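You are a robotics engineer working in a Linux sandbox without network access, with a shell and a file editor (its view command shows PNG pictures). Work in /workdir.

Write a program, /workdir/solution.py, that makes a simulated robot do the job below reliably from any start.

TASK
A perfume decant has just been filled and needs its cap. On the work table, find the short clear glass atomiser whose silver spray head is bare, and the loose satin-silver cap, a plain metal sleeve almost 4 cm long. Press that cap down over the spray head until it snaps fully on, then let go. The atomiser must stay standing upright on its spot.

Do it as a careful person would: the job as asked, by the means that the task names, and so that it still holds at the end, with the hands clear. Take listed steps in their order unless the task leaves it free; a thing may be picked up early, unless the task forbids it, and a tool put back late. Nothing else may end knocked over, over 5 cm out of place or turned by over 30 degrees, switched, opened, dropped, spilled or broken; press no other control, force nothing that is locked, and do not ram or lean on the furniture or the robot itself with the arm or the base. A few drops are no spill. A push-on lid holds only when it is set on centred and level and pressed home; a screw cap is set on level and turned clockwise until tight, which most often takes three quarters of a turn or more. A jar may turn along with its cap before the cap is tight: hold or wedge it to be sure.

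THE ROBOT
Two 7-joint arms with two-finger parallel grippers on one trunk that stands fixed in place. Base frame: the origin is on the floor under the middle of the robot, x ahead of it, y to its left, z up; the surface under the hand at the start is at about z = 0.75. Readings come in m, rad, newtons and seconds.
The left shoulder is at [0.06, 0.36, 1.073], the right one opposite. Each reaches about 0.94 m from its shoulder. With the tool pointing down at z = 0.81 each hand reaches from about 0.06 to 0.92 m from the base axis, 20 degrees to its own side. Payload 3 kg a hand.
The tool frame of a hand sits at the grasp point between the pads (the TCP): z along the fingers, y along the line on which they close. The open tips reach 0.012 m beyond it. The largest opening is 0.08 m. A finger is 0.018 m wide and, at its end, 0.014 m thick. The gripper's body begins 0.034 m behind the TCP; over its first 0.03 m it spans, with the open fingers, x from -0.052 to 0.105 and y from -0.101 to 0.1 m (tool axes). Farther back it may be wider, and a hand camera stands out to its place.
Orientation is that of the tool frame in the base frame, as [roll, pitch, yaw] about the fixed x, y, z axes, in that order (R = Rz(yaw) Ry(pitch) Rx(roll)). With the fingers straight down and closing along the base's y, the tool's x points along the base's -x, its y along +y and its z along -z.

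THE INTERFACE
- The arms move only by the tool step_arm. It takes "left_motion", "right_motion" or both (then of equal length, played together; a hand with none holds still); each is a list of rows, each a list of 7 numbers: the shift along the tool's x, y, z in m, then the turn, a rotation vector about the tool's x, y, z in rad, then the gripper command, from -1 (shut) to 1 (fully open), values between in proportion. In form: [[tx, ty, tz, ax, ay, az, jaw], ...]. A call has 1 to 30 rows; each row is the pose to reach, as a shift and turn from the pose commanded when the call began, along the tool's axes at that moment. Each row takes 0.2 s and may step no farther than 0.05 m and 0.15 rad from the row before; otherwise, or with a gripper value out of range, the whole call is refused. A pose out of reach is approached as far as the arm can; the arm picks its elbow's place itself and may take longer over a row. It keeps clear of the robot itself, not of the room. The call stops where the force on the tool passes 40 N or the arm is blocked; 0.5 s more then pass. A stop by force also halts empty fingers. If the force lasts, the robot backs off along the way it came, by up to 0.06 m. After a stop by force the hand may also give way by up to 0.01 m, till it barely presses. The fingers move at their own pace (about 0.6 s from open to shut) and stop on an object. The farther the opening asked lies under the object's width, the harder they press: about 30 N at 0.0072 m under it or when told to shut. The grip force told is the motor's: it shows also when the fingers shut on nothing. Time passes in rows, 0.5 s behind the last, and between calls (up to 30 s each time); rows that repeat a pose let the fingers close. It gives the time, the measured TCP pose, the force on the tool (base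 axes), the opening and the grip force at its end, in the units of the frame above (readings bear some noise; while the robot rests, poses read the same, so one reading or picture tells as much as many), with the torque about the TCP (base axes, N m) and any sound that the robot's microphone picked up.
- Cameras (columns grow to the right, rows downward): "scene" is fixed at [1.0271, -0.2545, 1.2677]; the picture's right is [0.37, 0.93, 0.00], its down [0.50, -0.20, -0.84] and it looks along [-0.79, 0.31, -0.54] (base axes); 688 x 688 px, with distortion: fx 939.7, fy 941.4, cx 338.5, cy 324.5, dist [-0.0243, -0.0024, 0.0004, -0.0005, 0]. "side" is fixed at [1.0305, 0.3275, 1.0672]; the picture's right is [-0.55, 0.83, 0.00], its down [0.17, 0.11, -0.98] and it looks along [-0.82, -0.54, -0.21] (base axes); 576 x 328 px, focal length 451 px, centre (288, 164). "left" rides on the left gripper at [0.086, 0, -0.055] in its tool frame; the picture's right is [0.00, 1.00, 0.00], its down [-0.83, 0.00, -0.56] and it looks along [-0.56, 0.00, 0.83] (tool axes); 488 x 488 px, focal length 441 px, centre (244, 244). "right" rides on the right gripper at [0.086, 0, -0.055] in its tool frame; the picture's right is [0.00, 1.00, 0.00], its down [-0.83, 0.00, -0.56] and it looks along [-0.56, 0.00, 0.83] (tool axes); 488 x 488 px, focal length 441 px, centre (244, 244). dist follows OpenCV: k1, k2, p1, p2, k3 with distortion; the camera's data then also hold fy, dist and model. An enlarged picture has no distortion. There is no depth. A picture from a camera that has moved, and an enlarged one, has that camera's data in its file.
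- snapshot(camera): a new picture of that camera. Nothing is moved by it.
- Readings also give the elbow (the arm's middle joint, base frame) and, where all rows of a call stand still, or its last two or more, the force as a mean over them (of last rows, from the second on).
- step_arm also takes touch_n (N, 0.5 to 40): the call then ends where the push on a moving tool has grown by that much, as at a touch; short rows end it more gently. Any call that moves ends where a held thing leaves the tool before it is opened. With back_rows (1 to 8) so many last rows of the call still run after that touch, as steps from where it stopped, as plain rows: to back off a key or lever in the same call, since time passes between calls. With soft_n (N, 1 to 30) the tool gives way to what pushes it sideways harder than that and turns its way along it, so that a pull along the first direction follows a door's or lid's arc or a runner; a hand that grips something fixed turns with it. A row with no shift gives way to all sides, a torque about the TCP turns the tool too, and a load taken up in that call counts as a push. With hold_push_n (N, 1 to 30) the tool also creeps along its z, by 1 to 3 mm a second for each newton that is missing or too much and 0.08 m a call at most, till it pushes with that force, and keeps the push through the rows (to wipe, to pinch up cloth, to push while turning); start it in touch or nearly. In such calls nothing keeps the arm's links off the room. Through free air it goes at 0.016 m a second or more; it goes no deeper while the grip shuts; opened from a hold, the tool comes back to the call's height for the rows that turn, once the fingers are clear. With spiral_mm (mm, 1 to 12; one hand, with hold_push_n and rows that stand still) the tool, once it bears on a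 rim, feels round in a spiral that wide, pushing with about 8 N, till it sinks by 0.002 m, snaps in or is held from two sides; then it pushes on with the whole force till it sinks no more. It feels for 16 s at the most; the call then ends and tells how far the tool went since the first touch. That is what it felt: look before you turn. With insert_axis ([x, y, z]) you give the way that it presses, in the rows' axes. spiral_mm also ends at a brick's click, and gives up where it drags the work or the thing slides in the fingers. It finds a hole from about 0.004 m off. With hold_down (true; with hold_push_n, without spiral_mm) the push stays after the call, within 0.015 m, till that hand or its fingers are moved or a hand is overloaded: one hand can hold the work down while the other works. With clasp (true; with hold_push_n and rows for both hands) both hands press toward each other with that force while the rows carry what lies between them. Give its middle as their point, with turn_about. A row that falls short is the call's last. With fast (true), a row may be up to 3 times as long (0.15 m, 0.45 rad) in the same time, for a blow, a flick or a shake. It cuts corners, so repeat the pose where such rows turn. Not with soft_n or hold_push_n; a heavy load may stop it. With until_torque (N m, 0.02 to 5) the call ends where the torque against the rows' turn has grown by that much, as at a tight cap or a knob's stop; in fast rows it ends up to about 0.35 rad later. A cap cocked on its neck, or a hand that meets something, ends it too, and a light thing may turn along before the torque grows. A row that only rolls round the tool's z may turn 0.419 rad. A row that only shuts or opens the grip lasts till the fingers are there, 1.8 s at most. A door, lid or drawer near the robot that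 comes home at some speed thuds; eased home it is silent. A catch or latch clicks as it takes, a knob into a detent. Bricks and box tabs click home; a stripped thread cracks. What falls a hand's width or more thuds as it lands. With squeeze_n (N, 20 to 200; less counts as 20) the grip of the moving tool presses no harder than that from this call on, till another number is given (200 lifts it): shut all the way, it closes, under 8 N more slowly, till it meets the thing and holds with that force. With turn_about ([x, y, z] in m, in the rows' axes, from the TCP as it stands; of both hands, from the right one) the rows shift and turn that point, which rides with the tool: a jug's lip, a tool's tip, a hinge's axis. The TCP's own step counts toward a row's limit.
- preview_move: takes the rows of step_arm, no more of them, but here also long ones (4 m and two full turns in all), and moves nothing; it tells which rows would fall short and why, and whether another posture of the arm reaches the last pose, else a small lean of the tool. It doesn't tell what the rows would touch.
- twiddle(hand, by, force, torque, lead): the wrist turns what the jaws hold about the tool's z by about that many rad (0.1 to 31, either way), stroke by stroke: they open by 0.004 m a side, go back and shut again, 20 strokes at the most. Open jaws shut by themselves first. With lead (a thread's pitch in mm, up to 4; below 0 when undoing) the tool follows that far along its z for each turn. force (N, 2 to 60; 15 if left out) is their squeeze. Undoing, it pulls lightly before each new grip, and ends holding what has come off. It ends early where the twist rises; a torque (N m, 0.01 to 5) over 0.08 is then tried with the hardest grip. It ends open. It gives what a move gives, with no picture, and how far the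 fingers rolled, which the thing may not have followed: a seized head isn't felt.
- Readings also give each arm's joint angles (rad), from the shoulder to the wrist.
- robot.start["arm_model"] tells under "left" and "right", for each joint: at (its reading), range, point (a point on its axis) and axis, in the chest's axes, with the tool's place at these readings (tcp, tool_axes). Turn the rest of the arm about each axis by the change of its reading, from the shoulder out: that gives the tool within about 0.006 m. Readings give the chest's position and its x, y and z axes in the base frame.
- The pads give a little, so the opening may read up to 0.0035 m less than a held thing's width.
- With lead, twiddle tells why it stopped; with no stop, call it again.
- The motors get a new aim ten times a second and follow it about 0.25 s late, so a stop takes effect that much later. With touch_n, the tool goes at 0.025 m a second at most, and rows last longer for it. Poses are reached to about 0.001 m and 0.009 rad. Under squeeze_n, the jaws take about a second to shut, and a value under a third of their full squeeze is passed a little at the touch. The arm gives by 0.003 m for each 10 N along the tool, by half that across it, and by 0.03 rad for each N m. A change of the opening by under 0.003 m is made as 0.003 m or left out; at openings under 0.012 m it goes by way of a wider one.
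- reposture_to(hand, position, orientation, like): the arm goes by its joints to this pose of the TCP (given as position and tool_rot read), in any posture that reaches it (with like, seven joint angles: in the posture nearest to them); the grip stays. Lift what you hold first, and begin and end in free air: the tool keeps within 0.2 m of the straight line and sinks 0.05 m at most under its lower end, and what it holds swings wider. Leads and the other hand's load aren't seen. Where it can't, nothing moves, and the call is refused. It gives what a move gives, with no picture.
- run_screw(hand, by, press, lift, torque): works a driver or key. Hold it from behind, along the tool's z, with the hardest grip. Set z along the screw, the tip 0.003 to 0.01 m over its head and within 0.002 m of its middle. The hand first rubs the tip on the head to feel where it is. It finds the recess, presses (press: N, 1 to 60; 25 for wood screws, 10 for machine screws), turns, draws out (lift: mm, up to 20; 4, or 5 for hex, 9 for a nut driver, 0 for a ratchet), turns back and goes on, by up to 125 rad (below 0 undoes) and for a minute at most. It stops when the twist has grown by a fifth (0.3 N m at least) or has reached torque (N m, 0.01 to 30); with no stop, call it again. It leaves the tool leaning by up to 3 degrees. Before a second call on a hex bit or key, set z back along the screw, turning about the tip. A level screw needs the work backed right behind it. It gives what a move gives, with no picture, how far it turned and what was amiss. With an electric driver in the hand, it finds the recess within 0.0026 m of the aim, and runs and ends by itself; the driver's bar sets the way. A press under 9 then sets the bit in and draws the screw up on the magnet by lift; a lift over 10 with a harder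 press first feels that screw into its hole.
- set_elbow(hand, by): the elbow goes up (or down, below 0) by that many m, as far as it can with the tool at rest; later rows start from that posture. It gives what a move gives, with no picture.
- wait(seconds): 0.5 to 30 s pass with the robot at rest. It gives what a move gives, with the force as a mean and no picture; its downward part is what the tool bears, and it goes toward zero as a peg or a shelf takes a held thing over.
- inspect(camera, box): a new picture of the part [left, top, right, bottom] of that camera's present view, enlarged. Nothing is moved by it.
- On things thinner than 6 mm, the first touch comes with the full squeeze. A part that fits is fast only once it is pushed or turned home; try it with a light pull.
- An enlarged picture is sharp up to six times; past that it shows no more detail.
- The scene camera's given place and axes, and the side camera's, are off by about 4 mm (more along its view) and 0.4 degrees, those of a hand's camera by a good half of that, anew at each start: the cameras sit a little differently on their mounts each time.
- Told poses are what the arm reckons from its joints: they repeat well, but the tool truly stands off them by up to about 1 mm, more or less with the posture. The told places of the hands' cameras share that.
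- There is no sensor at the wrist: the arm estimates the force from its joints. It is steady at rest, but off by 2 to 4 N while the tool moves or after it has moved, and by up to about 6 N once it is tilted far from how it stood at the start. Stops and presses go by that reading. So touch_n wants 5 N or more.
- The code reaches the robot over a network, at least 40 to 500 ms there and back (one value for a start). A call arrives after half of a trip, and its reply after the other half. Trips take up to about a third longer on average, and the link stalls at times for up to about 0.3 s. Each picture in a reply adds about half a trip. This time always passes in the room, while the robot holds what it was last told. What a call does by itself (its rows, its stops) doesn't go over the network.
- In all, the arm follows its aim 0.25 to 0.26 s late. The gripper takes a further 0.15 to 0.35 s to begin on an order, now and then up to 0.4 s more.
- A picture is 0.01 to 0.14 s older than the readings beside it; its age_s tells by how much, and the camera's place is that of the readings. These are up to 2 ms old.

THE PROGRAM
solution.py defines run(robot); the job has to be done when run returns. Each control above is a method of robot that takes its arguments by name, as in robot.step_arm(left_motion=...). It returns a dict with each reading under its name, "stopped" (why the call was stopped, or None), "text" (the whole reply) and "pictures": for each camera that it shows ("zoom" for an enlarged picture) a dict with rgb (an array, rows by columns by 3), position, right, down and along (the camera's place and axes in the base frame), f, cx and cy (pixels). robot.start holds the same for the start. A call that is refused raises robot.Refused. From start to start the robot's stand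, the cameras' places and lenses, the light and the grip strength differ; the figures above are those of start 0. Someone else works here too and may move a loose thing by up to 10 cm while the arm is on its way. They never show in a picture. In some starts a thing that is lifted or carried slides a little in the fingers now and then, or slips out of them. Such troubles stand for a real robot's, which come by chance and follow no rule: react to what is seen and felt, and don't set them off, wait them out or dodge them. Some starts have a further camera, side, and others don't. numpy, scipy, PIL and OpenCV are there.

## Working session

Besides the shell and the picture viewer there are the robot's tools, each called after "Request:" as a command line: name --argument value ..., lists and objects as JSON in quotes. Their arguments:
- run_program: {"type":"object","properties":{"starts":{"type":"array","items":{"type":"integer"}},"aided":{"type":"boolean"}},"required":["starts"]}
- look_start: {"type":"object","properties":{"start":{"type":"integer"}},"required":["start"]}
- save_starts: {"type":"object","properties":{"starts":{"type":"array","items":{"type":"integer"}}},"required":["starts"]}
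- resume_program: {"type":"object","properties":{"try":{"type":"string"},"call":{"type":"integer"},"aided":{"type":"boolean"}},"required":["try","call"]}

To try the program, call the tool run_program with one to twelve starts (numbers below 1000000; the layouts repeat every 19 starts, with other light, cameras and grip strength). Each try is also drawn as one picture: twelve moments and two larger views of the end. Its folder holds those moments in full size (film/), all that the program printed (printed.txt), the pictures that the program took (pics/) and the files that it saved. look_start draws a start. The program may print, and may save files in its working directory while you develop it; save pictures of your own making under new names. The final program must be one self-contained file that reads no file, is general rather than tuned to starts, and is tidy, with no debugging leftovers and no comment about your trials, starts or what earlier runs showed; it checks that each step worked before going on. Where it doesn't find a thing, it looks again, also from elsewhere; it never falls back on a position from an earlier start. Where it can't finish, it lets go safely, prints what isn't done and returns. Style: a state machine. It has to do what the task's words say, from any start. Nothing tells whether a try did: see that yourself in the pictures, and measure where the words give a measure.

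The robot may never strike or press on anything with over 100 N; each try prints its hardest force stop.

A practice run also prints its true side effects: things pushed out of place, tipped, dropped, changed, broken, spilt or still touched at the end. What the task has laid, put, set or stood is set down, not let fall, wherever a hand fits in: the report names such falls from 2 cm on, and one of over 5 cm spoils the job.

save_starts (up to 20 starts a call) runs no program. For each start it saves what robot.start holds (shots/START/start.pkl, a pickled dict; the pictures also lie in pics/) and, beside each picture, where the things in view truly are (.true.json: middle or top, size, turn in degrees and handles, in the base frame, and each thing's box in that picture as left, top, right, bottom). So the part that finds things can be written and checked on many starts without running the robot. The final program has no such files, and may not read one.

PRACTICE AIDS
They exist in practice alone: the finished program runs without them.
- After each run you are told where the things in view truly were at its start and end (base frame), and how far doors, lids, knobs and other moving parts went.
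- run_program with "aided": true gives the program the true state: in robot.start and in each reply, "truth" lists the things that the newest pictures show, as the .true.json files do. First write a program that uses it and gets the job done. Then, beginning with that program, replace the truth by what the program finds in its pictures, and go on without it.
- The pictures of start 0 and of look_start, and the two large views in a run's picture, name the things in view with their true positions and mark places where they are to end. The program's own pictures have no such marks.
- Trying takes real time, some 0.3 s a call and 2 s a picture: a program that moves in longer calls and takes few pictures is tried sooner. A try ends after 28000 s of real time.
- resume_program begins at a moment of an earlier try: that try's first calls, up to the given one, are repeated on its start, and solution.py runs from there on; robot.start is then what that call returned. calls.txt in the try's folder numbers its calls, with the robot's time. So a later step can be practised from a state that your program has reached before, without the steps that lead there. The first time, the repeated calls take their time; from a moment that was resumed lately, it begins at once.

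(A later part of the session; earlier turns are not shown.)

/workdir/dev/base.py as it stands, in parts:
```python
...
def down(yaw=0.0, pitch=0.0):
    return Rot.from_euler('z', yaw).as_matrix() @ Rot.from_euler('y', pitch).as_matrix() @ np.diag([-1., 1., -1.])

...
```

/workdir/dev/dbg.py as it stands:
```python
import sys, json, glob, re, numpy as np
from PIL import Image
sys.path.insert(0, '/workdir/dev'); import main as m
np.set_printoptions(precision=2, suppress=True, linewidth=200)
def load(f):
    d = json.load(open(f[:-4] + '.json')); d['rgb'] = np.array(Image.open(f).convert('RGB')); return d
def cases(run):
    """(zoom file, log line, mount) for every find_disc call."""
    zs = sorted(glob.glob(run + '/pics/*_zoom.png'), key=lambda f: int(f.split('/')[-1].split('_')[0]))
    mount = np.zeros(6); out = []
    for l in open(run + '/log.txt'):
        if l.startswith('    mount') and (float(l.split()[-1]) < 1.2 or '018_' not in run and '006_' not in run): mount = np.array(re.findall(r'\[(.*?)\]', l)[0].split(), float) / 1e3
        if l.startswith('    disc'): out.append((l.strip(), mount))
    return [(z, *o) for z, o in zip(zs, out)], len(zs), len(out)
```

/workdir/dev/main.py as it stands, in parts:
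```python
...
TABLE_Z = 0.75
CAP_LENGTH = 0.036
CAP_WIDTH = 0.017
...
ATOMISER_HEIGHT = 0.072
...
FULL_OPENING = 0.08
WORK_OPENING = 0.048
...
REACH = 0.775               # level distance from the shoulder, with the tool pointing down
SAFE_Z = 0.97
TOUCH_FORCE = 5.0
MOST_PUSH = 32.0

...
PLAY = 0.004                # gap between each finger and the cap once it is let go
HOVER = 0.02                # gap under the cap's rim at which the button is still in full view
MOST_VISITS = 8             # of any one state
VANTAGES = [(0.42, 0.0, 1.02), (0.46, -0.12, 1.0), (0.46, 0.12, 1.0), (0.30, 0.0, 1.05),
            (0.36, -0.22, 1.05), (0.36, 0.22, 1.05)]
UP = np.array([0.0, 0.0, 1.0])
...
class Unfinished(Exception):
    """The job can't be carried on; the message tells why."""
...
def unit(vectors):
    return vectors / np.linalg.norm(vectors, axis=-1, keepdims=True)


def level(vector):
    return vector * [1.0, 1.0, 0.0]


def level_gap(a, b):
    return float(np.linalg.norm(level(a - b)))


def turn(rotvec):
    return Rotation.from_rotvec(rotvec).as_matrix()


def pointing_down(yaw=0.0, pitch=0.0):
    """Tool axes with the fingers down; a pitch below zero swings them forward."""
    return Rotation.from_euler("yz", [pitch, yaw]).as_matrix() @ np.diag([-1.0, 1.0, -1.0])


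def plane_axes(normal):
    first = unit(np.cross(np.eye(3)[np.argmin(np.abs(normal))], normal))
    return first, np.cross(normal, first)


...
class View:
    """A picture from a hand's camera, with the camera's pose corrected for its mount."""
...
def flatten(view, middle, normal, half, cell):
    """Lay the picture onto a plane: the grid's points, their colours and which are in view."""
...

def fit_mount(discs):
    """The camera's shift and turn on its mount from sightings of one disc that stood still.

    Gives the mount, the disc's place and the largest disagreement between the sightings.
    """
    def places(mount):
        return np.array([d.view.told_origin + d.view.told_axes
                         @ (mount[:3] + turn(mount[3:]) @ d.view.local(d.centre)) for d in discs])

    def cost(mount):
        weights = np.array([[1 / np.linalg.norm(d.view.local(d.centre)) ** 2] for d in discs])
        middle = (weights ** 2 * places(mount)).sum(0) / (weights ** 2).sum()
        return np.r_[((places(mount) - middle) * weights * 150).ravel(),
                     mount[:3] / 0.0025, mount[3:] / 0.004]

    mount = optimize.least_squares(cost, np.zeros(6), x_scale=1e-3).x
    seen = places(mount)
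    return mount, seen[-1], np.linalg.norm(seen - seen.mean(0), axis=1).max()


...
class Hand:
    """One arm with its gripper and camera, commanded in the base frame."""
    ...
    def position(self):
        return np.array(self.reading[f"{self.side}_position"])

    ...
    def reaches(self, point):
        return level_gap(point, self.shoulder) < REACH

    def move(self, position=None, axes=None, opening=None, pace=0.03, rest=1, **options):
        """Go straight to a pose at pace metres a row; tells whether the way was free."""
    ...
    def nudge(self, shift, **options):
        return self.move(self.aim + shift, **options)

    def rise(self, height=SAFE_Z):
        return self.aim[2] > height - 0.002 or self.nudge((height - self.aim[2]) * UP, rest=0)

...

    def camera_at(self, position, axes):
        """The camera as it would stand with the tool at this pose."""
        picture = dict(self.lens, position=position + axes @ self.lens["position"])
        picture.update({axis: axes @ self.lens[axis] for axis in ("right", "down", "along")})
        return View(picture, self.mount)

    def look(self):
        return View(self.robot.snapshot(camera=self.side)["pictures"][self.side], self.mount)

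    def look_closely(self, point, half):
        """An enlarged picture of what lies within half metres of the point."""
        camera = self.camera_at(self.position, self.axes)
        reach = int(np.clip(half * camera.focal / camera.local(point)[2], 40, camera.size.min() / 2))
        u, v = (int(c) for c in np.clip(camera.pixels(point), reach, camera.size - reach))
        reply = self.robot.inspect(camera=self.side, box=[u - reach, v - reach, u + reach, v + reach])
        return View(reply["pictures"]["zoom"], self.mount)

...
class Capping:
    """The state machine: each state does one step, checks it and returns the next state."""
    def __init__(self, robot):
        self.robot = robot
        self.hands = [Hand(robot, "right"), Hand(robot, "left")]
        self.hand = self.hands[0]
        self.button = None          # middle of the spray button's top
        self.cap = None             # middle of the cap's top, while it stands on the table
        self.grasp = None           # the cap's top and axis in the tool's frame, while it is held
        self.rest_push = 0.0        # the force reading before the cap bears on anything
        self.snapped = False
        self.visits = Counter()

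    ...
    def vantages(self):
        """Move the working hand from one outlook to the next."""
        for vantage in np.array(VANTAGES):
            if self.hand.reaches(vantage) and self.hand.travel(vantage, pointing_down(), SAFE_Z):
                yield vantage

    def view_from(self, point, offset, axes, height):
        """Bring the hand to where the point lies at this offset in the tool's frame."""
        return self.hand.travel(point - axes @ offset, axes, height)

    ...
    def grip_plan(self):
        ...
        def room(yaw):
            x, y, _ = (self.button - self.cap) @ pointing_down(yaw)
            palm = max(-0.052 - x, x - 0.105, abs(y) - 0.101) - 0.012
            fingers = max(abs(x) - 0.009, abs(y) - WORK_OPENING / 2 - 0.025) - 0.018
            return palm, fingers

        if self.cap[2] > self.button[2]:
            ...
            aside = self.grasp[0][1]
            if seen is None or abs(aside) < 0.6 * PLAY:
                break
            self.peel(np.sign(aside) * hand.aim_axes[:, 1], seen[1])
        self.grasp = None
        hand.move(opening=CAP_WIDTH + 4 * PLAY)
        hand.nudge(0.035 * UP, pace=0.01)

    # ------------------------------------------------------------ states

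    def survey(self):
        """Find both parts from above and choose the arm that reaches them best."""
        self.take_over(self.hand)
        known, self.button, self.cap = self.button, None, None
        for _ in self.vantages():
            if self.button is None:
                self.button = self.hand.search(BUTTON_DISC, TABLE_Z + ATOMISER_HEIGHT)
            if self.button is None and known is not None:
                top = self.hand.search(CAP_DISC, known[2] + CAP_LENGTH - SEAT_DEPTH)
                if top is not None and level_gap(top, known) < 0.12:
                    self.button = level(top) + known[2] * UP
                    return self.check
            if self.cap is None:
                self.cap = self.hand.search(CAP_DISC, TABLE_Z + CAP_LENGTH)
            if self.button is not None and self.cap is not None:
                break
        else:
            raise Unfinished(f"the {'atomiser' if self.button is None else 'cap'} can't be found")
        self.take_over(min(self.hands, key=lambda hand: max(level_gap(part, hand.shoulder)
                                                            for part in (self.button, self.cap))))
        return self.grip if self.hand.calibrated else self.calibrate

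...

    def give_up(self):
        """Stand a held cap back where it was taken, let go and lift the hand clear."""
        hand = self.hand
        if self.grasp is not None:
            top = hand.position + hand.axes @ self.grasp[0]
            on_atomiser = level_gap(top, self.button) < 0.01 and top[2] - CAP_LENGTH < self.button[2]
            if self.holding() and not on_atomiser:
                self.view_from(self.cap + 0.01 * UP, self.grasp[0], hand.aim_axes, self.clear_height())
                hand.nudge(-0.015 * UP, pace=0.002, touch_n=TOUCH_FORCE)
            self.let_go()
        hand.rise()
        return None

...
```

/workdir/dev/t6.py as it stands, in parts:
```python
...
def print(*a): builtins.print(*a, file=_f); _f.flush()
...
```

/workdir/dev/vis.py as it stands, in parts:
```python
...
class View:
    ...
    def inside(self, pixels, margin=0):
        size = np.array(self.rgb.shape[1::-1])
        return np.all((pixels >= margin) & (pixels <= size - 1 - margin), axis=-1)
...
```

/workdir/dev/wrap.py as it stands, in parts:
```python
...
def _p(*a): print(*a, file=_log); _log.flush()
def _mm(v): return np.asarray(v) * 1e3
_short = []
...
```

```bash
cd /workdir; for r in runs/023_start*; do echo $r $(grep held $r/log.txt | head -4 | sed 's/rim-button.*//; s/held//') '...' $(grep held $r/log.txt | tail -1 | sed 's/rim-button.*//; s/held//'); done; python3 - <<'E'
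import pickle, numpy as np
np.set_printoptions(precision=3,suppress=True)
s=pickle.load(open('shots/0/start.pkl','rb'))
for side in ('left','right'):
    print(side, np.array(s['arm_model'][side]['range']).tolist(), s['arm_model'][side]['at']); print(np.array(s['arm_model'][side]['point']))
E
```

```text
runs/023_start100 [ 0.98 0.5 -3.4 ] [ 0.96 0.24 -3.16] [ 1. 0.52 -3.64] [ 1.01 0.33 -3.58] ... [ 0.44 0.16 -4.19]
runs/023_start101 [ 1.81 -0.05 -4.38] [ 1.53 -0.13 -4.12] [ 1.7 0.19 -4.47] [ 1.16 0.06 -4.1 ] ... [ 2.1 -0.27 -4.09]
runs/023_start102 [ 1.14 0.14 -3.36] [ 0.74 0.06 -3.01] [ 0.97 0.13 -2.76] [ 0.88 0.13 -3.36] ... [ 0.65 0.16 -5.23]
runs/023_start103 [ 1.42 0.15 -3.64] [ 1.3 -0.14 -3.45] [ 1.67 0.47 -3.66] [ 1.78 -0.01 -3.79] ... [ 1.91 -0.22 -5.28]
runs/023_start104 [ 1.5 0.73 -3.35] [ 1.62 0.4 -3.62] [ 1.53 0.23 -3.69] [ 1.74 0.44 -3.78] ... [ 1.75 0.3 -4.28]
runs/023_start105 [ 1.04 -0.64 -3.68] [ 0.71 -0.72 -3.85] [ 1.08 -0.71 -3.92] [ 0.96 -0.7 -3.82] ... [ 0.99 -0.79 -3.68]
runs/023_start106 [ 1.17 -0.28 -3.79] [ 0.95 -0.42 -3.87] [ 0.88 -0.28 -3.94] [ 1.05 -0.4 -3.87] ... [ 1.49 -0.45 -4.64]
runs/023_start107 [ 0.95 0.38 -3.27] [ 1.24 0.25 -3.16] [ 1.07 0.64 -3.31] [ 0.88 0.4 -3.4 ] ... [ 1.66 0.3 -3.16]
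runs/023_start108 [ 1.69 0.78 -3.55] [ 1.49 0.93 -3.22] [ 1.29 0.94 -3.42] [ 1.6 0.98 -3.49] ... [ 2.05 0.98 -5.13]
runs/023_start109 [ 1.32 -0.01 -3.52] [ 1.21 0.13 -3.63] [ 1.16 0.44 -3.38] [ 1.36 -0.15 -3.9 ] ... [ 1.97 -0.04 -3.95]
left [[-2.86234, 2.86234], [-1.72788, 1.72788], [-2.86234, 2.86234], [0.10472, 3.03687], [-2.86234, 2.86234], [-0.57596, 3.12414], [-3.64774, 2.07694]] [0.36076, -0.00401, 0.10891, 2.29877, -0.00017, 0.84806, 0.46949]
[[0.06  0.36  0.   ]
 [0.06  0.36  0.   ]
 [0.059 0.36  0.316]
 [0.132 0.323 0.316]
 [0.438 0.168 0.124]
 [0.438 0.168 0.124]
 [0.516 0.129 0.017]]
right [[-2.86234, 2.86234], [-1.72788, 1.72788], [-2.86234, 2.86234], [0.10472, 3.03687], [-2.86234, 2.86234], [-0.57596, 3.12414], [-3.64774, 2.07694]] [0.22689, -0.13736, 0.09913, 2.44556, 0.0185, 0.83462, 0.31311]
[[ 0.06  -0.36   0.   ]
 [ 0.06  -0.36   0.   ]
 [ 0.018 -0.37   0.313]
 [ 0.095 -0.344  0.324]
 [ 0.418 -0.238  0.127]
 [ 0.418 -0.238  0.127]
 [ 0.501 -0.21   0.02 ]]
```

View /workdir/runs/023_start104/film.png

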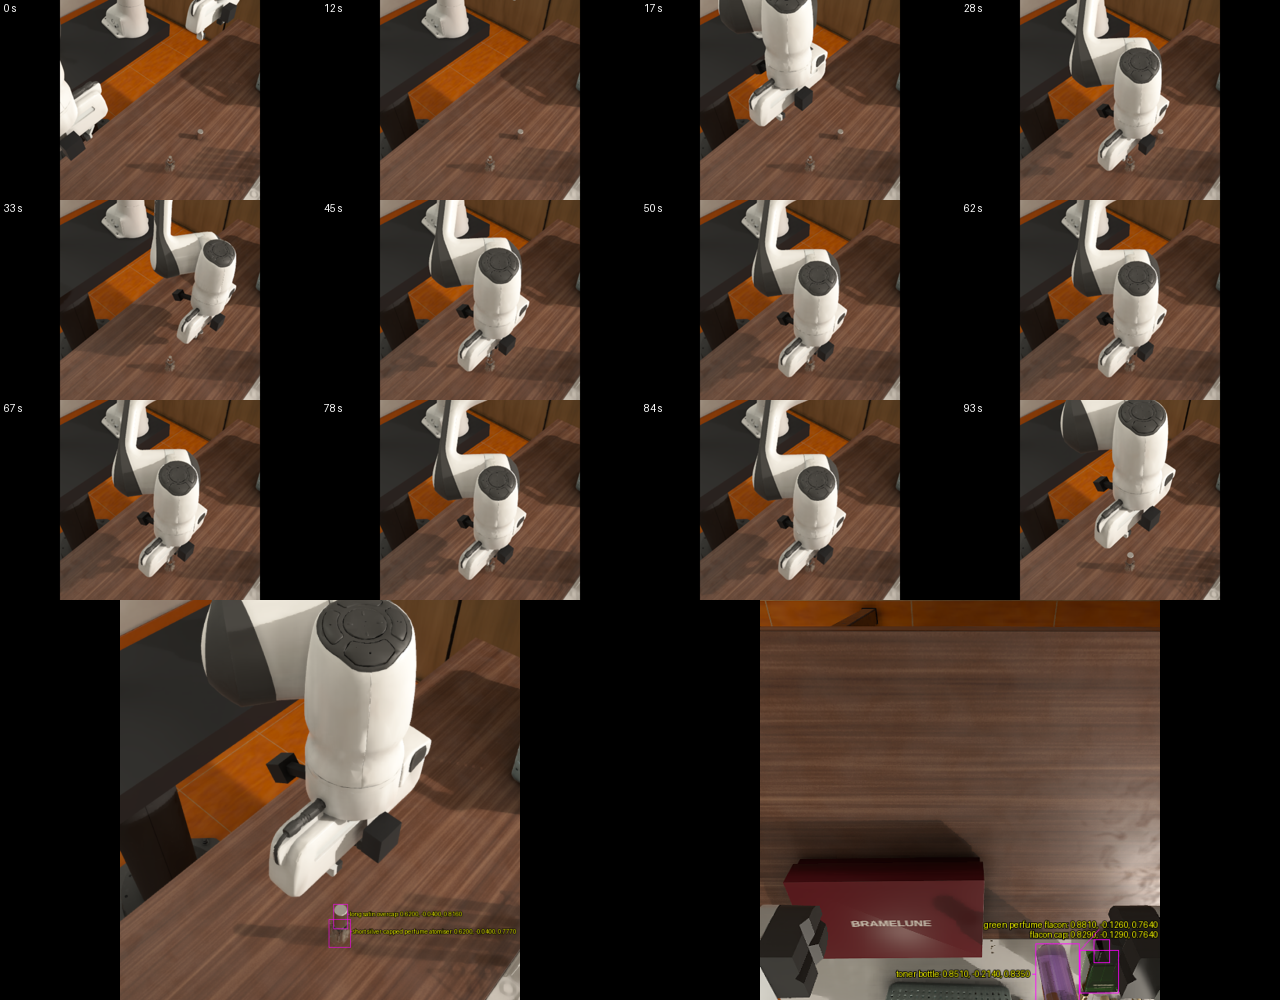

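```bash
cd /workdir; cp dev/main.py dev/main_v2.py; cat > dev/bars.py <<'E'
from dbg import *
from main import *
import pickle

def find_bars(view, middle, half, cell, most):
    """Pale bars of the cap's size on plain ground, best first, as (middle, axis)."""
    grid, colours, seen = flatten(view, level(middle) + (TABLE_Z + 0.85 * CAP_WIDTH) * UP, UP, half, cell)
    pale = np.log(colours.min(-1).clip(0) + 10)
    steps = cell * np.arange(-int(0.034 / cell), int(0.034 / cell) + 1)
    first, second = plane_axes(UP)
    headings = np.arange(0, np.pi, np.pi / 36)
    # Shadows are levelled out, so that only what is paler than the ground counts.
    small = cv2.resize(pale, None, fx=cell / 0.003, fy=cell / 0.003, interpolation=cv2.INTER_AREA)
    ground = cv2.resize(ndimage.median_filter(small, 21, mode="reflect"), pale.shape[::-1])
    pale = np.clip(pale - ground, 0.0, 0.7) * seen
    scores = []
    for heading in headings:
        spokes = (steps[:, None] + 1j * steps[None, :]) * np.exp(-1j * heading)
        outside = np.maximum(np.abs(spokes.real) - CAP_LENGTH / 2, np.abs(spokes.imag) - 0.38 * CAP_WIDTH)
        bar = np.clip(0.5 - outside / cell, 0, 1)
        border = (outside < 0.01) - bar
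        scores.append(signal.fftconvolve(pale, bar / bar.sum() - 2 * border / border.sum(), "same"))
    score, heading = np.max(scores, 0), headings[np.argmax(scores, 0)]
    peaks = np.argwhere((score == ndimage.maximum_filter(score, len(steps))) & (score > 0.05))
    peaks = sorted(map(tuple, peaks), key=lambda peak: -score[peak])[:most]
    return [(score[p], grid[p], np.cos(heading[p]) * first + np.sin(heading[p]) * second) for p in peaks]

if __name__ == '__main__':
  for r in sorted(glob.glob('../runs/022_start*')):
    print(r, open(r + '/printed.txt').read().split('\n')[1][:50])
    c = np.array(re.findall(r'\[(.*?)\]', open(r + '/printed.txt').read().split('\n')[1])[0].split(','), float)
    mount = cases(r)[0][-1][2]
    pics = pickle.load(open(r + '/pics.pkl', 'rb'))[-8:]
    for p in pics:
        v = View(p, mount); zoom = p['f'] > 500
        b = find_bars(v, c + [0.004, -0.003, 0] if zoom else np.array([0.57, -0.05, 0]), 0.045 if zoom else 0.3, 0.0005 if zoom else 0.0015, 3)
        print('  ', 'zoom' if zoom else 'wide', [(round(s, 2), np.round((m_ - c)[:2] * 1e3).tolist(), round(np.degrees(np.arctan(a[1] / (a[0] + 1e-9))))) for s, m_, a in b])
E
cd dev; time python3 bars.py | sed 's/np.float64//g'
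```

```text
../runs/022_start20 [0.596, 0.091, 0.758] 90 89.0 dict_keys(['name', '
   wide [((0.48), [4.0, 1.0], 5), ((0.26), [262.0, 27.0], 35), ((0.25), [211.0, -77.0], -85)]
   zoom [((0.47), [4.0, 0.0], 0)]
   wide [((0.3), [210.0, -413.0], -70), ((0.23), [220.0, -246.0], -5), ((0.21), [213.0, -185.0], -85)]
   wide [((0.54), [3.0, 1.0], 0), ((0.31), [211.0, -179.0], -85), ((0.3), [247.0, -210.0], -10)]
   zoom [((0.57), [2.0, -0.0], 0)]
   zoom [((0.54), [1.0, -1.0], 0)]
   zoom [((0.61), [1.0, -0.0], 0)]
   zoom [((0.52), [-1.0, -2.0], 0)]
../runs/022_start21 [0.398, 0.041, 0.758] 90 89.0 dict_keys(['name', '
   wide [((0.55), [-0.0, 0.0], 0), ((0.3), [456.0, -19.0], 0), ((0.28), [340.0, -214.0], -20)]
   zoom [((0.56), [0.0, 1.0], 0)]
   wide [((0.52), [466.0, -103.0], -90), ((0.27), [309.0, -79.0], 85), ((0.26), [337.0, -220.0], 10)]
   wide [((0.46), [361.0, 204.0], 10), ((0.35), [456.0, -58.0], -5), ((0.32), [340.0, -108.0], -10)]
   zoom [((0.56), [0.0, 0.0], 0)]
   zoom [((0.54), [-1.0, -2.0], 0)]
   zoom [((0.6), [1.0, 0.0], 0)]
   zoom [((0.51), [1.0, -1.0], 0)]
../runs/022_start22 [0.579, 0.04, 0.758] 90 90.0 dict_keys(['name', 'c
   wide [((0.54), [2.0, -2.0], 0), ((0.29), [285.0, -72.0], -90), ((0.29), [180.0, 24.0], 50)]
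   zoom [((0.57), [2.0, -2.0], 0)]
   wide [((0.39), [2.0, -2.0], 0), ((0.38), [275.0, -80.0], 5), ((0.22), [180.0, -183.0], -85)]
   wide [((0.56), [2.0, -0.0], 0), ((0.29), [179.0, 133.0], 85), ((0.28), [185.0, 25.0], -45)]
   zoom [((0.57), [1.0, -1.0], 0)]
   zoom [((0.52), [1.0, -2.0], 0)]
   zoom [((0.59), [1.0, -1.0], 0)]
   zoom [((0.5), [0.0, -1.0], 0)]
../runs/022_start23 [0.596, 0.041, 0.758] 90 88.0 dict_keys(['name', '
   wide [((0.53), [4.0, 2.0], 0), ((0.33), [216.0, -124.0], -5), ((0.28), [256.0, -193.0], -5)]
   zoom [((0.55), [4.0, 1.0], 0)]
   wide [((0.31), [4.0, 2.0], -5), ((0.31), [259.0, -304.0], -30), ((0.3), [220.0, -238.0], -10)]
   wide [((0.56), [3.0, 2.0], -5), ((0.39), [163.0, 204.0], 5), ((0.3), [256.0, 188.0], 15)]
   zoom [((0.56), [2.0, 0.0], 0)]
   zoom [((0.51), [1.0, -1.0], 0)]
   zoom [((0.6), [2.0, 1.0], 0)]
   zoom [((0.53), [1.0, 1.0], 0)]
real	0m7.323s
user	0m6.238s
sys	0m0.721s
```

```bash
cd /workdir/dev; cat > bars2.py <<'E'
from dbg import *
from main import *
import pickle, itertools
def find_bars(view, middle, half, cell, most, W, K, D):
    grid, colours, seen = flatten(view, level(middle) + (TABLE_Z + 0.85 * CAP_WIDTH) * UP, UP, half, cell)
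    pale = np.log(colours.min(-1).clip(0) + 10)
    steps = cell * np.arange(-int(0.042 / cell), int(0.042 / cell) + 1)
    first, second = plane_axes(UP)
    headings = np.arange(0, np.pi, np.pi / 36)
    small = cv2.resize(pale, None, fx=cell / 0.003, fy=cell / 0.003, interpolation=cv2.INTER_AREA)
    ground = cv2.resize(ndimage.median_filter(small, 21, mode="reflect"), pale.shape[::-1])
    dark = np.clip(ground - pale, 0.0, 1.5) * seen
    pale = np.clip(pale - ground, 0.0, 0.7) * seen
    scores = []
    for heading in headings:
        spokes = (steps[:, None] + 1j * steps[None, :]) * np.exp(-1j * heading)
        outside = np.maximum(np.abs(spokes.real) - CAP_LENGTH / 2, np.abs(spokes.imag) - 0.38 * CAP_WIDTH)
        bar = np.clip(0.5 - outside / cell, 0, 1)
        border = (outside < W) - bar
        scores.append(signal.fftconvolve(pale, bar / bar.sum() - K * border / border.sum(), "same") - D * signal.fftconvolve(dark, border / border.sum(), "same"))
    score, heading = np.max(scores, 0), headings[np.argmax(scores, 0)]
    peaks = np.argwhere((score == ndimage.maximum_filter(score, len(steps))) & (score > 0.05))
    peaks = sorted(map(tuple, peaks), key=lambda peak: -score[peak])[:most]
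    return [(score[p], grid[p], np.cos(heading[p]) * first + np.sin(heading[p]) * second) for p in peaks]
data = []
for r in sorted(glob.glob('../runs/022_start*')):
    c = np.array(re.findall(r'\[(.*?)\]', open(r + '/printed.txt').read().split('\n')[1])[0].split(','), float)
    data += [(View(p, np.zeros(6)), c) for p in pickle.load(open(r + '/pics.pkl', 'rb'))[-8:] if p['f'] < 500]
for r in sorted(glob.glob('../runs/023_start*')):
    data.append((View(pickle.load(open(r + '/pics.pkl', 'rb'))[0], np.zeros(6)), np.zeros(3)))
for W, K, D in ((0.01, 2, 0), (0.02, 3, 0), (0.02, 3, 0.5), (0.02, 4, 0), (0.02, 4, 1)):
    pos, neg = [], []
    for v, c in data:
        for s, m_, a in find_bars(v, np.array([0.57, -0.05, 0]), 0.3, 0.0015, 3, W, K, D):
            (pos if level_gap(m_, c) < 0.01 else neg).append(s)
    print(W, K, D, np.sort(pos), np.sort(neg)[-6:])
E
python3 bars2.py
```

```text
0.01 2 0 [0.31 0.39 0.48 0.53 0.55 0.55 0.55 0.56 0.57] [0.41 0.42 0.43 0.45 0.45 0.49]
0.02 3 0 [0.28 0.38 0.48 0.52 0.54 0.55 0.55 0.56 0.57] [0.43 0.44 0.44 0.45 0.49 0.5 ]
0.02 3 0.5 [0.19 0.26 0.31 0.41 0.48 0.49 0.51 0.51 0.53 0.53] [0.36 0.37 0.37 0.39 0.44 0.46]
0.02 4 0 [0.26 0.36 0.46 0.5  0.52 0.53 0.54 0.54 0.55] [0.37 0.39 0.4  0.42 0.43 0.48]
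0.02 4 1 [0.08 0.23 0.23 0.34 0.42 0.43 0.45 0.45 0.46 0.47] [0.28 0.28 0.29 0.32 0.39 0.43]
```

```bash
cd /workdir/dev; cat > bars3.py <<'E'
from dbg import *
from main import *
import pickle, itertools
def find_bars(view, middle, half, cell, most):
    grid, colours, seen = flatten(view, level(middle) + (TABLE_Z + 0.85 * CAP_WIDTH) * UP, UP, half, cell)
    pale = np.log(colours.min(-1).clip(0) + 10)
    steps = cell * np.arange(-int(0.034 / cell), int(0.034 / cell) + 1)
    first, second = plane_axes(UP)
    headings = np.arange(0, np.pi, np.pi / 36)
    small = cv2.resize(pale, None, fx=cell / 0.003, fy=cell / 0.003, interpolation=cv2.INTER_AREA)
    ground = cv2.resize(ndimage.median_filter(small, 21, mode="reflect"), pale.shape[::-1])
    busy = ndimage.uniform_filter(1.0 * ((np.abs(pale - ground) > 0.35) | ~seen), int(0.1 / cell))
    pale = np.clip(pale - ground, 0.0, 0.7) * seen
    scores = []
    for heading in headings:
        spokes = (steps[:, None] + 1j * steps[None, :]) * np.exp(-1j * heading)
        outside = np.maximum(np.abs(spokes.real) - CAP_LENGTH / 2, np.abs(spokes.imag) - 0.38 * CAP_WIDTH)
        bar = np.clip(0.5 - outside / cell, 0, 1)
        border = (outside < 0.01) - bar
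        scores.append(signal.fftconvolve(pale, bar / bar.sum() - 2 * border / border.sum(), "same"))
    score, heading = np.max(scores, 0), headings[np.argmax(scores, 0)]
    peaks = np.argwhere((score == ndimage.maximum_filter(score, len(steps))) & (score > 0.25))
    peaks = sorted(map(tuple, peaks), key=lambda peak: -score[peak])[:most]
    return [(score[p], grid[p], busy[p]) for p in peaks]
data = []
for r in sorted(glob.glob('../runs/022_start*')):
    c = np.array(re.findall(r'\[(.*?)\]', open(r + '/printed.txt').read().split('\n')[1])[0].split(','), float)
    data += [(View(p, np.zeros(6)), c) for p in pickle.load(open(r + '/pics.pkl', 'rb'))[-8:] if p['f'] < 500]
for r in sorted(glob.glob('../runs/023_start*')):
    data.append((View(pickle.load(open(r + '/pics.pkl', 'rb'))[0], np.zeros(6)), np.zeros(3)))
pos, neg = [], []
for v, c in data:
    for s, m_, a in find_bars(v, np.array([0.57, -0.05, 0]), 0.3, 0.0015, 8):
        (pos if level_gap(m_, c) < 0.01 else neg).append((s, a, *m_[:2]))
print(np.array(pos)); neg = np.array(neg); print(len(neg)); print(neg[np.argsort(neg[:, 1])][:14])
E
python3 bars3.py
```

```text
[[0.48 0.1  0.6  0.09]
 [0.55 0.07 0.6  0.09]
 [0.55 0.19 0.4  0.04]
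 [0.55 0.08 0.58 0.04]
 [0.39 0.27 0.58 0.04]
 [0.57 0.07 0.58 0.04]
 [0.53 0.09 0.6  0.04]
 [0.31 0.22 0.6  0.04]
 [0.56 0.07 0.6  0.04]]
104
[[0.29 0.06 0.75 0.07]
 [0.27 0.07 0.54 0.06]
 [0.26 0.08 0.54 0.05]
 [0.26 0.08 0.81 0.18]
 [0.27 0.08 0.58 0.05]
 [0.27 0.08 0.59 0.05]
 [0.26 0.08 0.59 0.05]
 [0.28 0.09 0.85 0.22]
 [0.26 0.09 0.65 0.11]
 [0.26 0.09 0.59 0.05]
 [0.27 0.09 0.63 0.05]
 [0.28 0.1  0.75 0.17]
 [0.28 0.1  0.81 0.06]
 [0.26 0.1  0.63 0.11]]
```

```bash
cd /workdir/dev; sed -i 's/print(np.array(pos)); neg = np.array(neg);/neg = np.array(neg); neg = neg[neg[:,0] > 0.33];/' bars3.py; python3 bars3.py
```

```text
30
[[ 0.33  0.13  0.85  0.23]
 [ 0.36  0.15  0.74  0.24]
 [ 0.42  0.15  0.85 -0.04]
 [ 0.39  0.16  0.76  0.25]
 [ 0.45  0.23  0.77  0.25]
 [ 0.33  0.27  0.81 -0.08]
 [ 0.43  0.27  0.85 -0.22]
 [ 0.41  0.28  0.74 -0.21]
 [ 0.49  0.29  0.85  0.25]
 [ 0.38  0.3   0.86 -0.22]
 [ 0.37  0.3   0.81 -0.2 ]
 [ 0.38  0.3   0.83 -0.08]
 [ 0.39  0.31  0.76 -0.21]
 [ 0.37  0.34  0.76 -0.2 ]]
```

```bash
cd /workdir/dev; sed -e 's/^    small = .*//' -e 's/^    ground = cv2.*/    ground = np.median(pale[seen])/' -e 's/> 0.35) | ~seen/> 0.5) | ~seen/' -e 's/neg = np.array(neg); neg = neg/print(np.array(pos)); neg = np.array(neg); neg = neg/' bars3.py > bars4.py;  python3 bars4.py
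```

```text
[[0.5  0.05 0.6  0.09]
 [0.47 0.18 0.4  0.04]
 [0.5  0.05 0.58 0.04]
 [0.57 0.05 0.58 0.04]
 [0.37 0.05 0.6  0.04]
 [0.52 0.06 0.6  0.04]]
16
[[ 0.4   0.25  0.85 -0.22]
 [ 0.42  0.45  0.85 -0.22]
 [ 0.37  0.46  0.85 -0.04]
 [ 0.4   0.51  0.74 -0.08]
 [ 0.37  0.53  0.85 -0.22]
 [ 0.35  0.54  0.71 -0.24]
 [ 0.41  0.55  0.74 -0.08]
 [ 0.33  0.55  0.74 -0.17]
 [ 0.44  0.56  0.85 -0.3 ]
 [ 0.41  0.58  0.74 -0.08]
 [ 0.49  0.59  0.85 -0.29]
 [ 0.35  0.61  0.85 -0.3 ]
 [ 0.37  0.62  0.73 -0.18]
 [ 0.34  0.62  0.85 -0.3 ]]
```

```bash
cd /workdir; python3 - <<'E'
s=open('dev/main.py').read()
def rep(a,b):
    global s
    assert s.count(a)==1,(s.count(a),a)
    s=s.replace(a,b)
rep('''MOST_VISITS = 8 ''','''LYING_PITCH = -0.40         # the hand leans this far to take a fallen cap, and the other way
STANDING_PITCH = 0.98       # to stand it up; both leave its body just clear of the table
MOST_VISITS = 8 ''')
rep('''def plane_axes(normal):''','''def camera_towards(direction, pitch):
    """Tool axes with the fingers down and the camera's side turned to this direction."""
    return pointing_down(np.arctan2(-direction[1], -direction[0]), pitch)


def palm_room(offset):
    """How far the spray head, at this offset in the tool's frame, stays beside the hand's body."""
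    return max(-0.052 - offset[0], offset[0] - 0.105, abs(offset[1]) - 0.101) - 0.012


def plane_axes(normal):''')
rep('''def fit_mount(discs):''','''def find_bar(view, middle, half, cell=0.0015):
    """A cap on its side, seen as a pale bar on bare table: its middle and axis, or None."""
    sheen_z = TABLE_Z + 0.85 * CAP_WIDTH
    grid, colours, seen = flatten(view, level(middle) + sheen_z * UP, UP, half, cell)
    pale = np.log(colours.min(-1).clip(0) + 10)
    pale = np.where(seen, pale - np.median(pale[seen]), 1.0)
    bare = ndimage.uniform_filter(1.0 * (np.abs(pale) > 0.5), int(0.1 / cell)) < 0.23
    steps = cell * np.arange(-int(CAP_LENGTH / cell), int(CAP_LENGTH / cell) + 1)
    headings = np.linspace(0, np.pi, 48, endpoint=False)
    scores = []
    for heading in headings:
        spokes = (steps[:, None] + 1j * steps[None, :]) * np.exp(-1j * heading)
        outside = np.maximum(np.abs(spokes.real) - CAP_LENGTH / 2, np.abs(spokes.imag) - 0.38 * CAP_WIDTH)
        bar = np.clip(0.5 - outside / cell, 0, 1)
        border = (outside < 0.01) - bar
        scores.append(bare * signal.fftconvolve(pale.clip(0, 0.7), bar / bar.sum() - 2 * border / border.sum(), "same"))
    which, i, j = np.unravel_index(np.argmax(scores), np.shape(scores))
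    if scores[which][i, j] < 0.32:
        return None
    first, second = plane_axes(UP)
    return (level(grid[i, j]) + (TABLE_Z + CAP_WIDTH / 2) * UP,
            np.cos(headings[which]) * first + np.sin(headings[which]) * second)


def end_is_closed(view, middle, axis):
    """Whether a fallen cap's end mirrors the table, as its top does, or shows the grey inside."""
    def tint(point, normal, half):
        colour = np.median(flatten(view, point, normal, half, half / 10)[1], axis=(0, 1))
        return colour / colour.sum()

    end = tint(middle + CAP_LENGTH / 2 * axis, axis, 0.003)
    side, table = tint(middle + CAP_WIDTH / 2 * UP, UP, 0.004), tint(middle, UP, 0.04)
    return np.linalg.norm(end - table) < np.linalg.norm(end - side)


def fit_mount(discs):''')
rep('''    def camera_at(self, position, axes):''','''    def swing_over(self, point, axes):
        """Go by the joints to high over a point, for turns of any size; tells whether it got there."""
        self.rise(SWING_Z)
        try:
            self.reading = self.robot.reposture_to(
                hand=self.side, position=(level(point) + SWING_Z * UP).tolist(),
                orientation=Rotation.from_matrix(axes).as_euler("xyz").tolist(),
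                like=self.robot.start[f"{self.side}_joint angles"])
        except self.robot.Refused:
            return False
        self.aim, self.aim_axes = self.position, self.axes
        return not self.reading["stopped"]

    def camera_at(self, position, axes):''')
rep('''SAFE_Z = 0.97
''','''SAFE_Z = 0.97
SWING_Z = 1.03
''')
rep('''            x, y, _ = (self.button - self.cap) @ pointing_down(yaw)
            palm = max(-0.052 - x, x - 0.105, abs(y) - 0.101) - 0.012
            fingers = max(abs(x) - 0.009, abs(y) - WORK_OPENING / 2 - 0.025) - 0.018
            return palm, fingers
''','''            x, y, _ = (self.button - self.cap) @ pointing_down(yaw)
            return palm_room((x, y)), max(abs(x) - 0.009, abs(y) - WORK_OPENING / 2 - 0.025) - 0.018
''')
rep('''        else:
            raise Unfinished(f"the {'atomiser' if self.button is None else 'cap'} can't be found")
''','''        if self.button is None:
            raise Unfinished("the atomiser can't be found")
        if self.cap is None:
            return self.seek_fallen_cap
''')
rep('''        self.rest_push = 0.0 ''','''        self.fallen = None          # its middle and the way to its closed end, while it lies
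        self.rest_push = 0.0 ''')
rep('''    def give_up(self):''','''    def seek_fallen_cap(self):
        """No cap stands on the table: look for one on its side, and tell its ends apart."""
        hand = self.hand
        for _ in self.vantages():
            bar = find_bar(hand.look(), self.button, 0.3)
            if bar and hand.reaches(bar[0]):
                self.view_from(bar[0], (0.02, 0.0, 0.15), pointing_down(), SAFE_Z)
                bar = find_bar(hand.look(), bar[0], 0.07)
                if bar:
                    middle, axis = bar
                    axis = axis * np.sign(axis @ (hand.shoulder - middle))
                    self.view_from(middle, (0.0, 0.0, 0.15), camera_towards(axis, LYING_PITCH), 0.0)
                    closed = end_is_closed(hand.look_closely(middle, 0.05), middle, axis)
                    self.fallen = middle, axis if closed else -axis
                    return self.pick_up
        raise Unfinished("the cap can't be found")

    def pick_up(self):
        """Take the fallen cap by its closed end or, with no room for that, just to move it."""
        hand = self.hand
        middle, axis = self.fallen
        away = unit(level(middle - self.button))
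        ways = [(middle + 0.013 * axis, axis, self.stand_up)]
        ways += [(middle, turn(angle * UP) @ away, self.lay_down) for angle in (0.0, 0.4, -0.4, 0.8, -0.8)]
        for spot, side, following in ways:
            spot, axes = level(spot) + (self.table_z() + 0.016) * UP, camera_towards(side, LYING_PITCH)
            if palm_room((self.button - spot) @ axes) > 0 and hand.swing_over(spot, axes):
                break
        else:
            raise Unfinished("the fallen cap lies where the hand can't take it")
        hand.move(spot - 0.12 * axes[:, 2], axes, opening=0.06)
        hand.move(spot - 0.02 * axes[:, 2], pace=0.02)
        if not hand.move(spot, pace=0.002, touch_n=TOUCH_FORCE):
            hand.nudge(0.001 * UP)
        hand.move(opening=0.0, rest=0)
        hand.nudge(-0.12 * axes[:, 2], pace=0.02)
        return following if hand.width > CAP_WIDTH - 0.004 else self.withdraw

    def stand_up(self):
        """Lean the hand the other way and set the cap on its rim."""
        self.set_down(1.0, STANDING_PITCH)
        return self.withdraw

    def lay_down(self):
        """Lay the cap where there is room to take it by its end."""
        self.set_down(-1.0, LYING_PITCH)
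        return self.withdraw

    def withdraw(self):
        """Bring the empty hand back over the table, fingers down."""
        self.hand.move(opening=FULL_OPENING, rest=0)
        if not self.hand.swing_over(np.array(VANTAGES[0]), pointing_down()):
            raise Unfinished("the arm can't turn back")
        return self.survey

    def give_up(self):''')
rep('''    # ------------------------------------------------------------ states
''','''    def table_z(self):
        return self.button[2] - ATOMISER_HEIGHT

    def set_down(self, way, pitch):
        """Put the once fallen cap on the table on the robot's side of the atomiser, and open."""
        hand = self.hand
        outward = unit(level(self.button - hand.shoulder))
        spot = level(self.button) - 0.17 * outward + self.table_z() * UP
        axes = camera_towards(way * outward, pitch)
        if hand.swing_over(spot, axes):
            hand.move(spot + 0.05 * UP, axes)
        hand.move(level(hand.aim) + spot[2] * UP, pace=0.002, touch_n=TOUCH_FORCE)
        hand.move(opening=hand.width + 3 * PLAY, rest=3)
        hand.move(opening=0.06, rest=0)

    # ------------------------------------------------------------ states
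''')
open('dev/main.py','w').write(s)
E
cat > dev/t9.py <<'E'

_carry = Capping.carry
def _drop(self):
    if self.visits['carry'] > 1: return _carry(self)
    hand = self.hand
    rng = np.random.default_rng(int(hand.position[0] * 1e5 + hand.position[1] * 1e7))
    h = rng.uniform(0.02, 0.05); share = rng.uniform(0, 0.5); yaw = rng.uniform(-1.5, 1.5); pitch = rng.uniform(0.3, 0.45) * rng.choice([-1, 1])
    hand.nudge(0.09 * UP, pace=0.02)
    hand.move(hand.aim + share * level(self.button - hand.aim), pointing_down(yaw, pitch), rest=0)
    if share < 0.15: hand.nudge((h - 0.09) * UP)
    hand.move(opening=0.03, rest=4)
    hand.rise()
    return self.regain
_drop.__name__ = 'carry'
Capping.carry = _drop
_fb = find_bar
def find_bar(*a):
    r = _fb(*a); _p('    bar', r and (_mm(r[0]), r[1])); return r
_ec = end_is_closed
def end_is_closed(*a):
    r = _ec(*a); _p('    closed', r, a[2]); _short.append('closed' if r else 'open'); return r
_so = Hand.swing_over
def _swing(self, *a):
    r = _so(self, *a); _p('    swing', r, _mm(self.position), self.reading[self.side + '_joint angles']); 
    if not r: _short.append('noswing')
    return r
Hand.swing_over = _swing
E
cat dev/main.py dev/wrap.py dev/t9.py > solution.py; python3 -c "import solution"; rm -f log.txt
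```

```text
(no output)
```

Request:
run_program --starts '[20,21,22,23]' --aided true

```text
start 20: the program ran to its end; ended at 312 s after 240 calls; force stops 0; side effects: decant work overcap tipped; picture: runs/024_start20/film.png
truly, at the start (base frame, m): spray pump middle [0.62, -0.04, 0.787], turned 90.0 degrees; short silver-capped atomiser button middle [0.62, -0.04, 0.817], slid to -0.0 (shut 0.0, open 0.003); toner cap middle [0.851, -0.214, 0.918], turned 178.0 degrees; long satin overcap middle [0.62, 0.1, 0.768], turned 90.0 degrees; short silver-capped perfume atomiser middle [0.62, -0.04, 0.777], turned 90.0 degrees; lettered box lid middle [0.722, -0.454, 0.778], turned 91.0 degrees; test tube middle [0.852, 0.192, 0.832], turned 90.0 degrees; toner bottle middle [0.851, -0.214, 0.835], turned 178.0 degrees; test tube middle [0.85, 0.167, 0.832], turned 90.0 degrees; test tube middle [0.853, 0.217, 0.832], turned 90.0 degrees; test tube middle [0.848, 0.142, 0.832], turned 90.0 degrees; flat gift box middle [0.722, -0.454, 0.77], turned 91.0 degrees; test tube middle [0.846, 0.117, 0.832], turned 90.0 degrees; square sample cap middle [0.882, 0.215, 0.838], turned 98.0 degrees; wide sample cap middle [0.877, 0.14, 0.82], turned 90.0 degrees; flacon cap middle [0.829, -0.129, 0.764], turned 93.0 degrees
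truly, at the end (base frame, m): spray pump middle [0.62, -0.04, 0.787], turned 90.0 degrees; long satin overcap middle [0.388, 0.116, 0.758], turned -121.0 degrees; lettered box lid middle [0.722, -0.454, 0.778], turned 91.0 degrees; flat gift box middle [0.722, -0.454, 0.77], turned 91.0 degrees
truly, parts that move: short silver-capped atomiser button slides from 0 (shut) to 3 (open) mm: -0 at the start, -0 to -0 on the way, -0 at the end
Not done: the cap is not known to be snapped on, as the cap can't be found.
survey calibrate grip heard: thud regain none none survey none none none none none none none none none none seek_fallen_cap closed pick_up stand_up withdraw survey none none none none none none none none none none none none none none none none seek_fallen_cap closed pick_up stand_up withdraw survey none none none none none none none none none none none none none none none none seek_fallen_cap closed pick_up stand_up withdraw survey none none none none none none none none none none none none none seek_fallen_cap give_up

start 21: the program ran to its end; ended at 468 s after 409 calls; force stops 0; side effects: decant work overcap tipped; picture: runs/024_start21/film.png
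truly, at the start (base frame, m): spray pump middle [0.52, -0.09, 0.787], turned 90.0 degrees; toner cap middle [0.751, -0.264, 0.918], turned 178.0 degrees; short silver-capped atomiser button middle [0.52, -0.09, 0.817], slid to -0.0 (shut 0.0, open 0.003); toner bottle middle [0.751, -0.264, 0.835], turned 178.0 degrees; short silver-capped perfume atomiser middle [0.52, -0.09, 0.777], turned 90.0 degrees; sample cap middle [0.783, -0.239, 0.815], turned 90.0 degrees; sample cap middle [0.792, -0.261, 0.814], turned 90.0 degrees; flacon cap middle [0.729, -0.179, 0.764], turned 93.0 degrees; test tube middle [0.753, 0.167, 0.832], turned 90.0 degrees; test tube middle [0.752, 0.142, 0.832], turned 90.0 degrees; wide sample cap middle [0.808, -0.26, 0.813], turned 90.0 degrees; white-capped sample tube middle [0.783, -0.239, 0.781], turned 90.0 degrees; test tube middle [0.75, 0.117, 0.832], turned 90.0 degrees; square sample cap middle [0.782, 0.165, 0.838], turned 98.0 degrees; square sample cap middle [0.781, 0.14, 0.842], turned 86.0 degrees; yellow-capped sample tube middle [0.792, -0.261, 0.781], turned 90.0 degrees
truly, at the end (base frame, m): spray pump middle [0.52, -0.09, 0.787], turned 90.0 degrees; short silver-capped atomiser button middle [0.52, -0.09, 0.817], slid to -0.0 (shut 0.0, open 0.003); short silver-capped perfume atomiser middle [0.52, -0.09, 0.777], turned 90.0 degrees; long satin overcap middle [0.374, -0.175, 0.758], turned 120.0 degrees; large storage basket middle [0.626, 0.482, 0.83], turned 89.0 degrees; white wiping cloth middle [0.625, 0.42, 0.754], its own corners [[0.688, 0.364, 0.754], [0.67, 0.492, 0.754], [0.561, 0.477, 0.754], [0.579, 0.348, 0.755]], 100% lying open; test tube middle [0.746, 0.067, 0.832], turned 90.0 degrees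; test tube middle [0.748, 0.092, 0.832], turned 90.0 degrees; test tube middle [0.75, 0.117, 0.832], turned 90.0 degrees; test tube middle [0.752, 0.142, 0.832], turned 90.0 degrees; flacon cap middle [0.733, -0.071, 0.764], turned 84.0 degrees; test tube middle [0.753, 0.167, 0.832], turned 90.0 degrees; wide sample cap middle [0.777, 0.09, 0.82], turned 90.0 degrees; square sample cap middle [0.781, 0.14, 0.842], turned 86.0 degrees; dropper cap middle [0.797, 0.0, 0.806], turned 125.0 degrees; test tube rack middle [0.763, 0.104, 0.786], turned 86.0 degrees
truly, parts that move: short silver-capped atomiser button slides from 0 (shut) to 3 (open) mm: -0 at the start, -0 to -0 on the way, -0 at the end
Not done: the cap is not known to be snapped on, as the step 'survey' keeps failing.
survey calibrate grip regain none none survey none none none none none none none none none none seek_fallen_cap closed pick_up lay_down | withdraw survey none none none none none none none none none none none none none none seek_fallen_cap closed pick_up withdraw survey none none none none none none none none none none none none none none none seek_fallen_cap closed pick_up withdraw survey none none none none none none none none none none none none none none seek_fallen_cap closed pick_up withdraw survey none none none none none none none none none none none none none none seek_fallen_cap closed pick_up withdraw survey none none none none none none none none none none none none none seek_fallen_cap closed pick_up withdraw survey none none none none none none none none none none none none none none none seek_fallen_cap closed pick_up withdraw give_up

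start 22: the program ran to its end; ended at 520 s after 310 calls; force stops 0; side effects: none; picture: runs/024_start22/film.png
truly, at the start (base frame, m): spray pump middle [0.57, -0.09, 0.787], turned 90.0 degrees; long satin overcap middle [0.57, 0.05, 0.768], turned 90.0 degrees; short silver-capped atomiser button middle [0.57, -0.09, 0.817], slid to -0.0 (shut 0.0, open 0.003); toner cap middle [0.801, -0.264, 0.918], turned 178.0 degrees; test tube middle [0.803, 0.167, 0.832], turned 90.0 degrees; test tube middle [0.802, 0.142, 0.832], turned 90.0 degrees; test tube middle [0.8, 0.117, 0.832], turned 90.0 degrees; lettered box lid middle [0.672, -0.504, 0.778], turned 91.0 degrees; test tube middle [0.798, 0.092, 0.832], turned 90.0 degrees; short silver-capped perfume atomiser middle [0.57, -0.09, 0.777], turned 90.0 degrees; test tube middle [0.796, 0.067, 0.832], turned 90.0 degrees; square sample cap middle [0.831, 0.14, 0.842], turned 86.0 degrees; square sample cap middle [0.832, 0.165, 0.838], turned 98.0 degrees; toner bottle middle [0.801, -0.264, 0.835], turned 178.0 degrees; flat gift box middle [0.672, -0.504, 0.77], turned 91.0 degrees; wide sample cap middle [0.827, 0.09, 0.82], turned 90.0 degrees
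truly, at the end (base frame, m): spray pump middle [0.569, -0.09, 0.787], turned 90.0 degrees; long satin overcap middle [0.569, -0.09, 0.816], turned 104.0 degrees; short silver-capped atomiser button middle [0.569, -0.09, 0.817], slid to -0.0 (shut 0.0, open 0.003); short silver-capped perfume atomiser middle [0.569, -0.09, 0.777], turned 90.0 degrees; toner cap middle [0.801, -0.264, 0.918], turned 178.0 degrees; flacon cap middle [0.783, -0.071, 0.764], turned 84.0 degrees; flacon cap middle [0.779, -0.179, 0.764], turned 93.0 degrees; test tube middle [0.796, 0.067, 0.832], turned 90.0 degrees; test tube middle [0.798, 0.092, 0.832], turned 90.0 degrees; toner bottle middle [0.801, -0.264, 0.835], turned 178.0 degrees; dropper cap middle [0.847, 0.0, 0.806], turned 125.0 degrees; test tube middle [0.8, 0.117, 0.832], turned 90.0 degrees; sample cap middle [0.833, -0.239, 0.815], turned 90.0 degrees; black perfume flacon middle [0.836, -0.077, 0.764], turned 84.0 degrees; wide sample cap middle [0.827, 0.09, 0.82], turned 90.0 degrees; green perfume flacon middle [0.831, -0.176, 0.764], turned 93.0 degrees
truly, parts that move: short silver-capped atomiser button slides from 0 (shut) to 3 (open) mm: -0 at the start, -0 to -0 on the way, -0 at the end
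The cap is snapped on and the atomiser stands upright.
survey calibrate grip regain none none survey none none none seek_fallen_cap closed pick_up lay_down | withdraw survey none none none none none none none none none none none none none seek_fallen_cap closed pick_up stand_up withdraw survey none none none none none none none none none none none seek_fallen_cap closed pick_up stand_up heard: thud withdraw survey none none none none none none none none none none seek_fallen_cap closed pick_up stand_up heard: thud withdraw survey none none none grip carry align lower | press heard: snap check finish

start 23: the program ran to its end; ended at 272 s after 198 calls; force stops 0; side effects: decant work overcap tipped; decant work overcap on the floor; picture: runs/024_start23/film.png
truly, at the start (base frame, m): spray pump middle [0.62, -0.09, 0.787], turned 90.0 degrees; short silver-capped atomiser button middle [0.62, -0.09, 0.817], slid to -0.0 (shut 0.0, open 0.003); short silver-capped perfume atomiser middle [0.62, -0.09, 0.777], turned 90.0 degrees; toner cap middle [0.851, -0.264, 0.918], turned 178.0 degrees; long satin overcap middle [0.62, 0.05, 0.768], turned 90.0 degrees; toner bottle middle [0.851, -0.264, 0.835], turned 178.0 degrees; test tube middle [0.852, 0.142, 0.832], turned 90.0 degrees; test tube middle [0.85, 0.117, 0.832], turned 90.0 degrees; test tube middle [0.853, 0.167, 0.832], turned 90.0 degrees; test tube middle [0.848, 0.092, 0.832], turned 90.0 degrees; test tube middle [0.846, 0.067, 0.832], turned 90.0 degrees; square sample cap middle [0.882, 0.165, 0.838], turned 98.0 degrees; flacon cap middle [0.829, -0.179, 0.764], turned 93.0 degrees; lettered box lid middle [0.722, -0.504, 0.778], turned 91.0 degrees; sample cap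 middle [0.883, -0.239, 0.815], turned 90.0 degrees; wide sample cap middle [0.877, 0.09, 0.82], turned 90.0 degrees
truly, at the end (base frame, m): spray pump middle [0.62, -0.09, 0.787], turned 90.0 degrees; large storage basket middle [0.726, 0.482, 0.83], turned 89.0 degrees; white wiping cloth middle [0.725, 0.42, 0.754], its own corners [[0.788, 0.364, 0.754], [0.77, 0.492, 0.754], [0.661, 0.477, 0.754], [0.679, 0.348, 0.755]], 100% lying open
truly, parts that move: short silver-capped atomiser button slides from 0 (shut) to 3 (open) mm: -0 at the start, -0 to -0 on the way, -0 at the end
Not done: the cap is not known to be snapped on, as the cap can't be found.
survey calibrate grip heard: thud regain none none survey none none none none none none none none none none seek_fallen_cap closed pick_up lay_down | withdraw survey none none none none none none none none none none none none none none none none none none none none none none seek_fallen_cap closed pick_up stand_up | withdraw survey none none none none none none none none none none none none none none none none none none none none none seek_fallen_cap give_up
```

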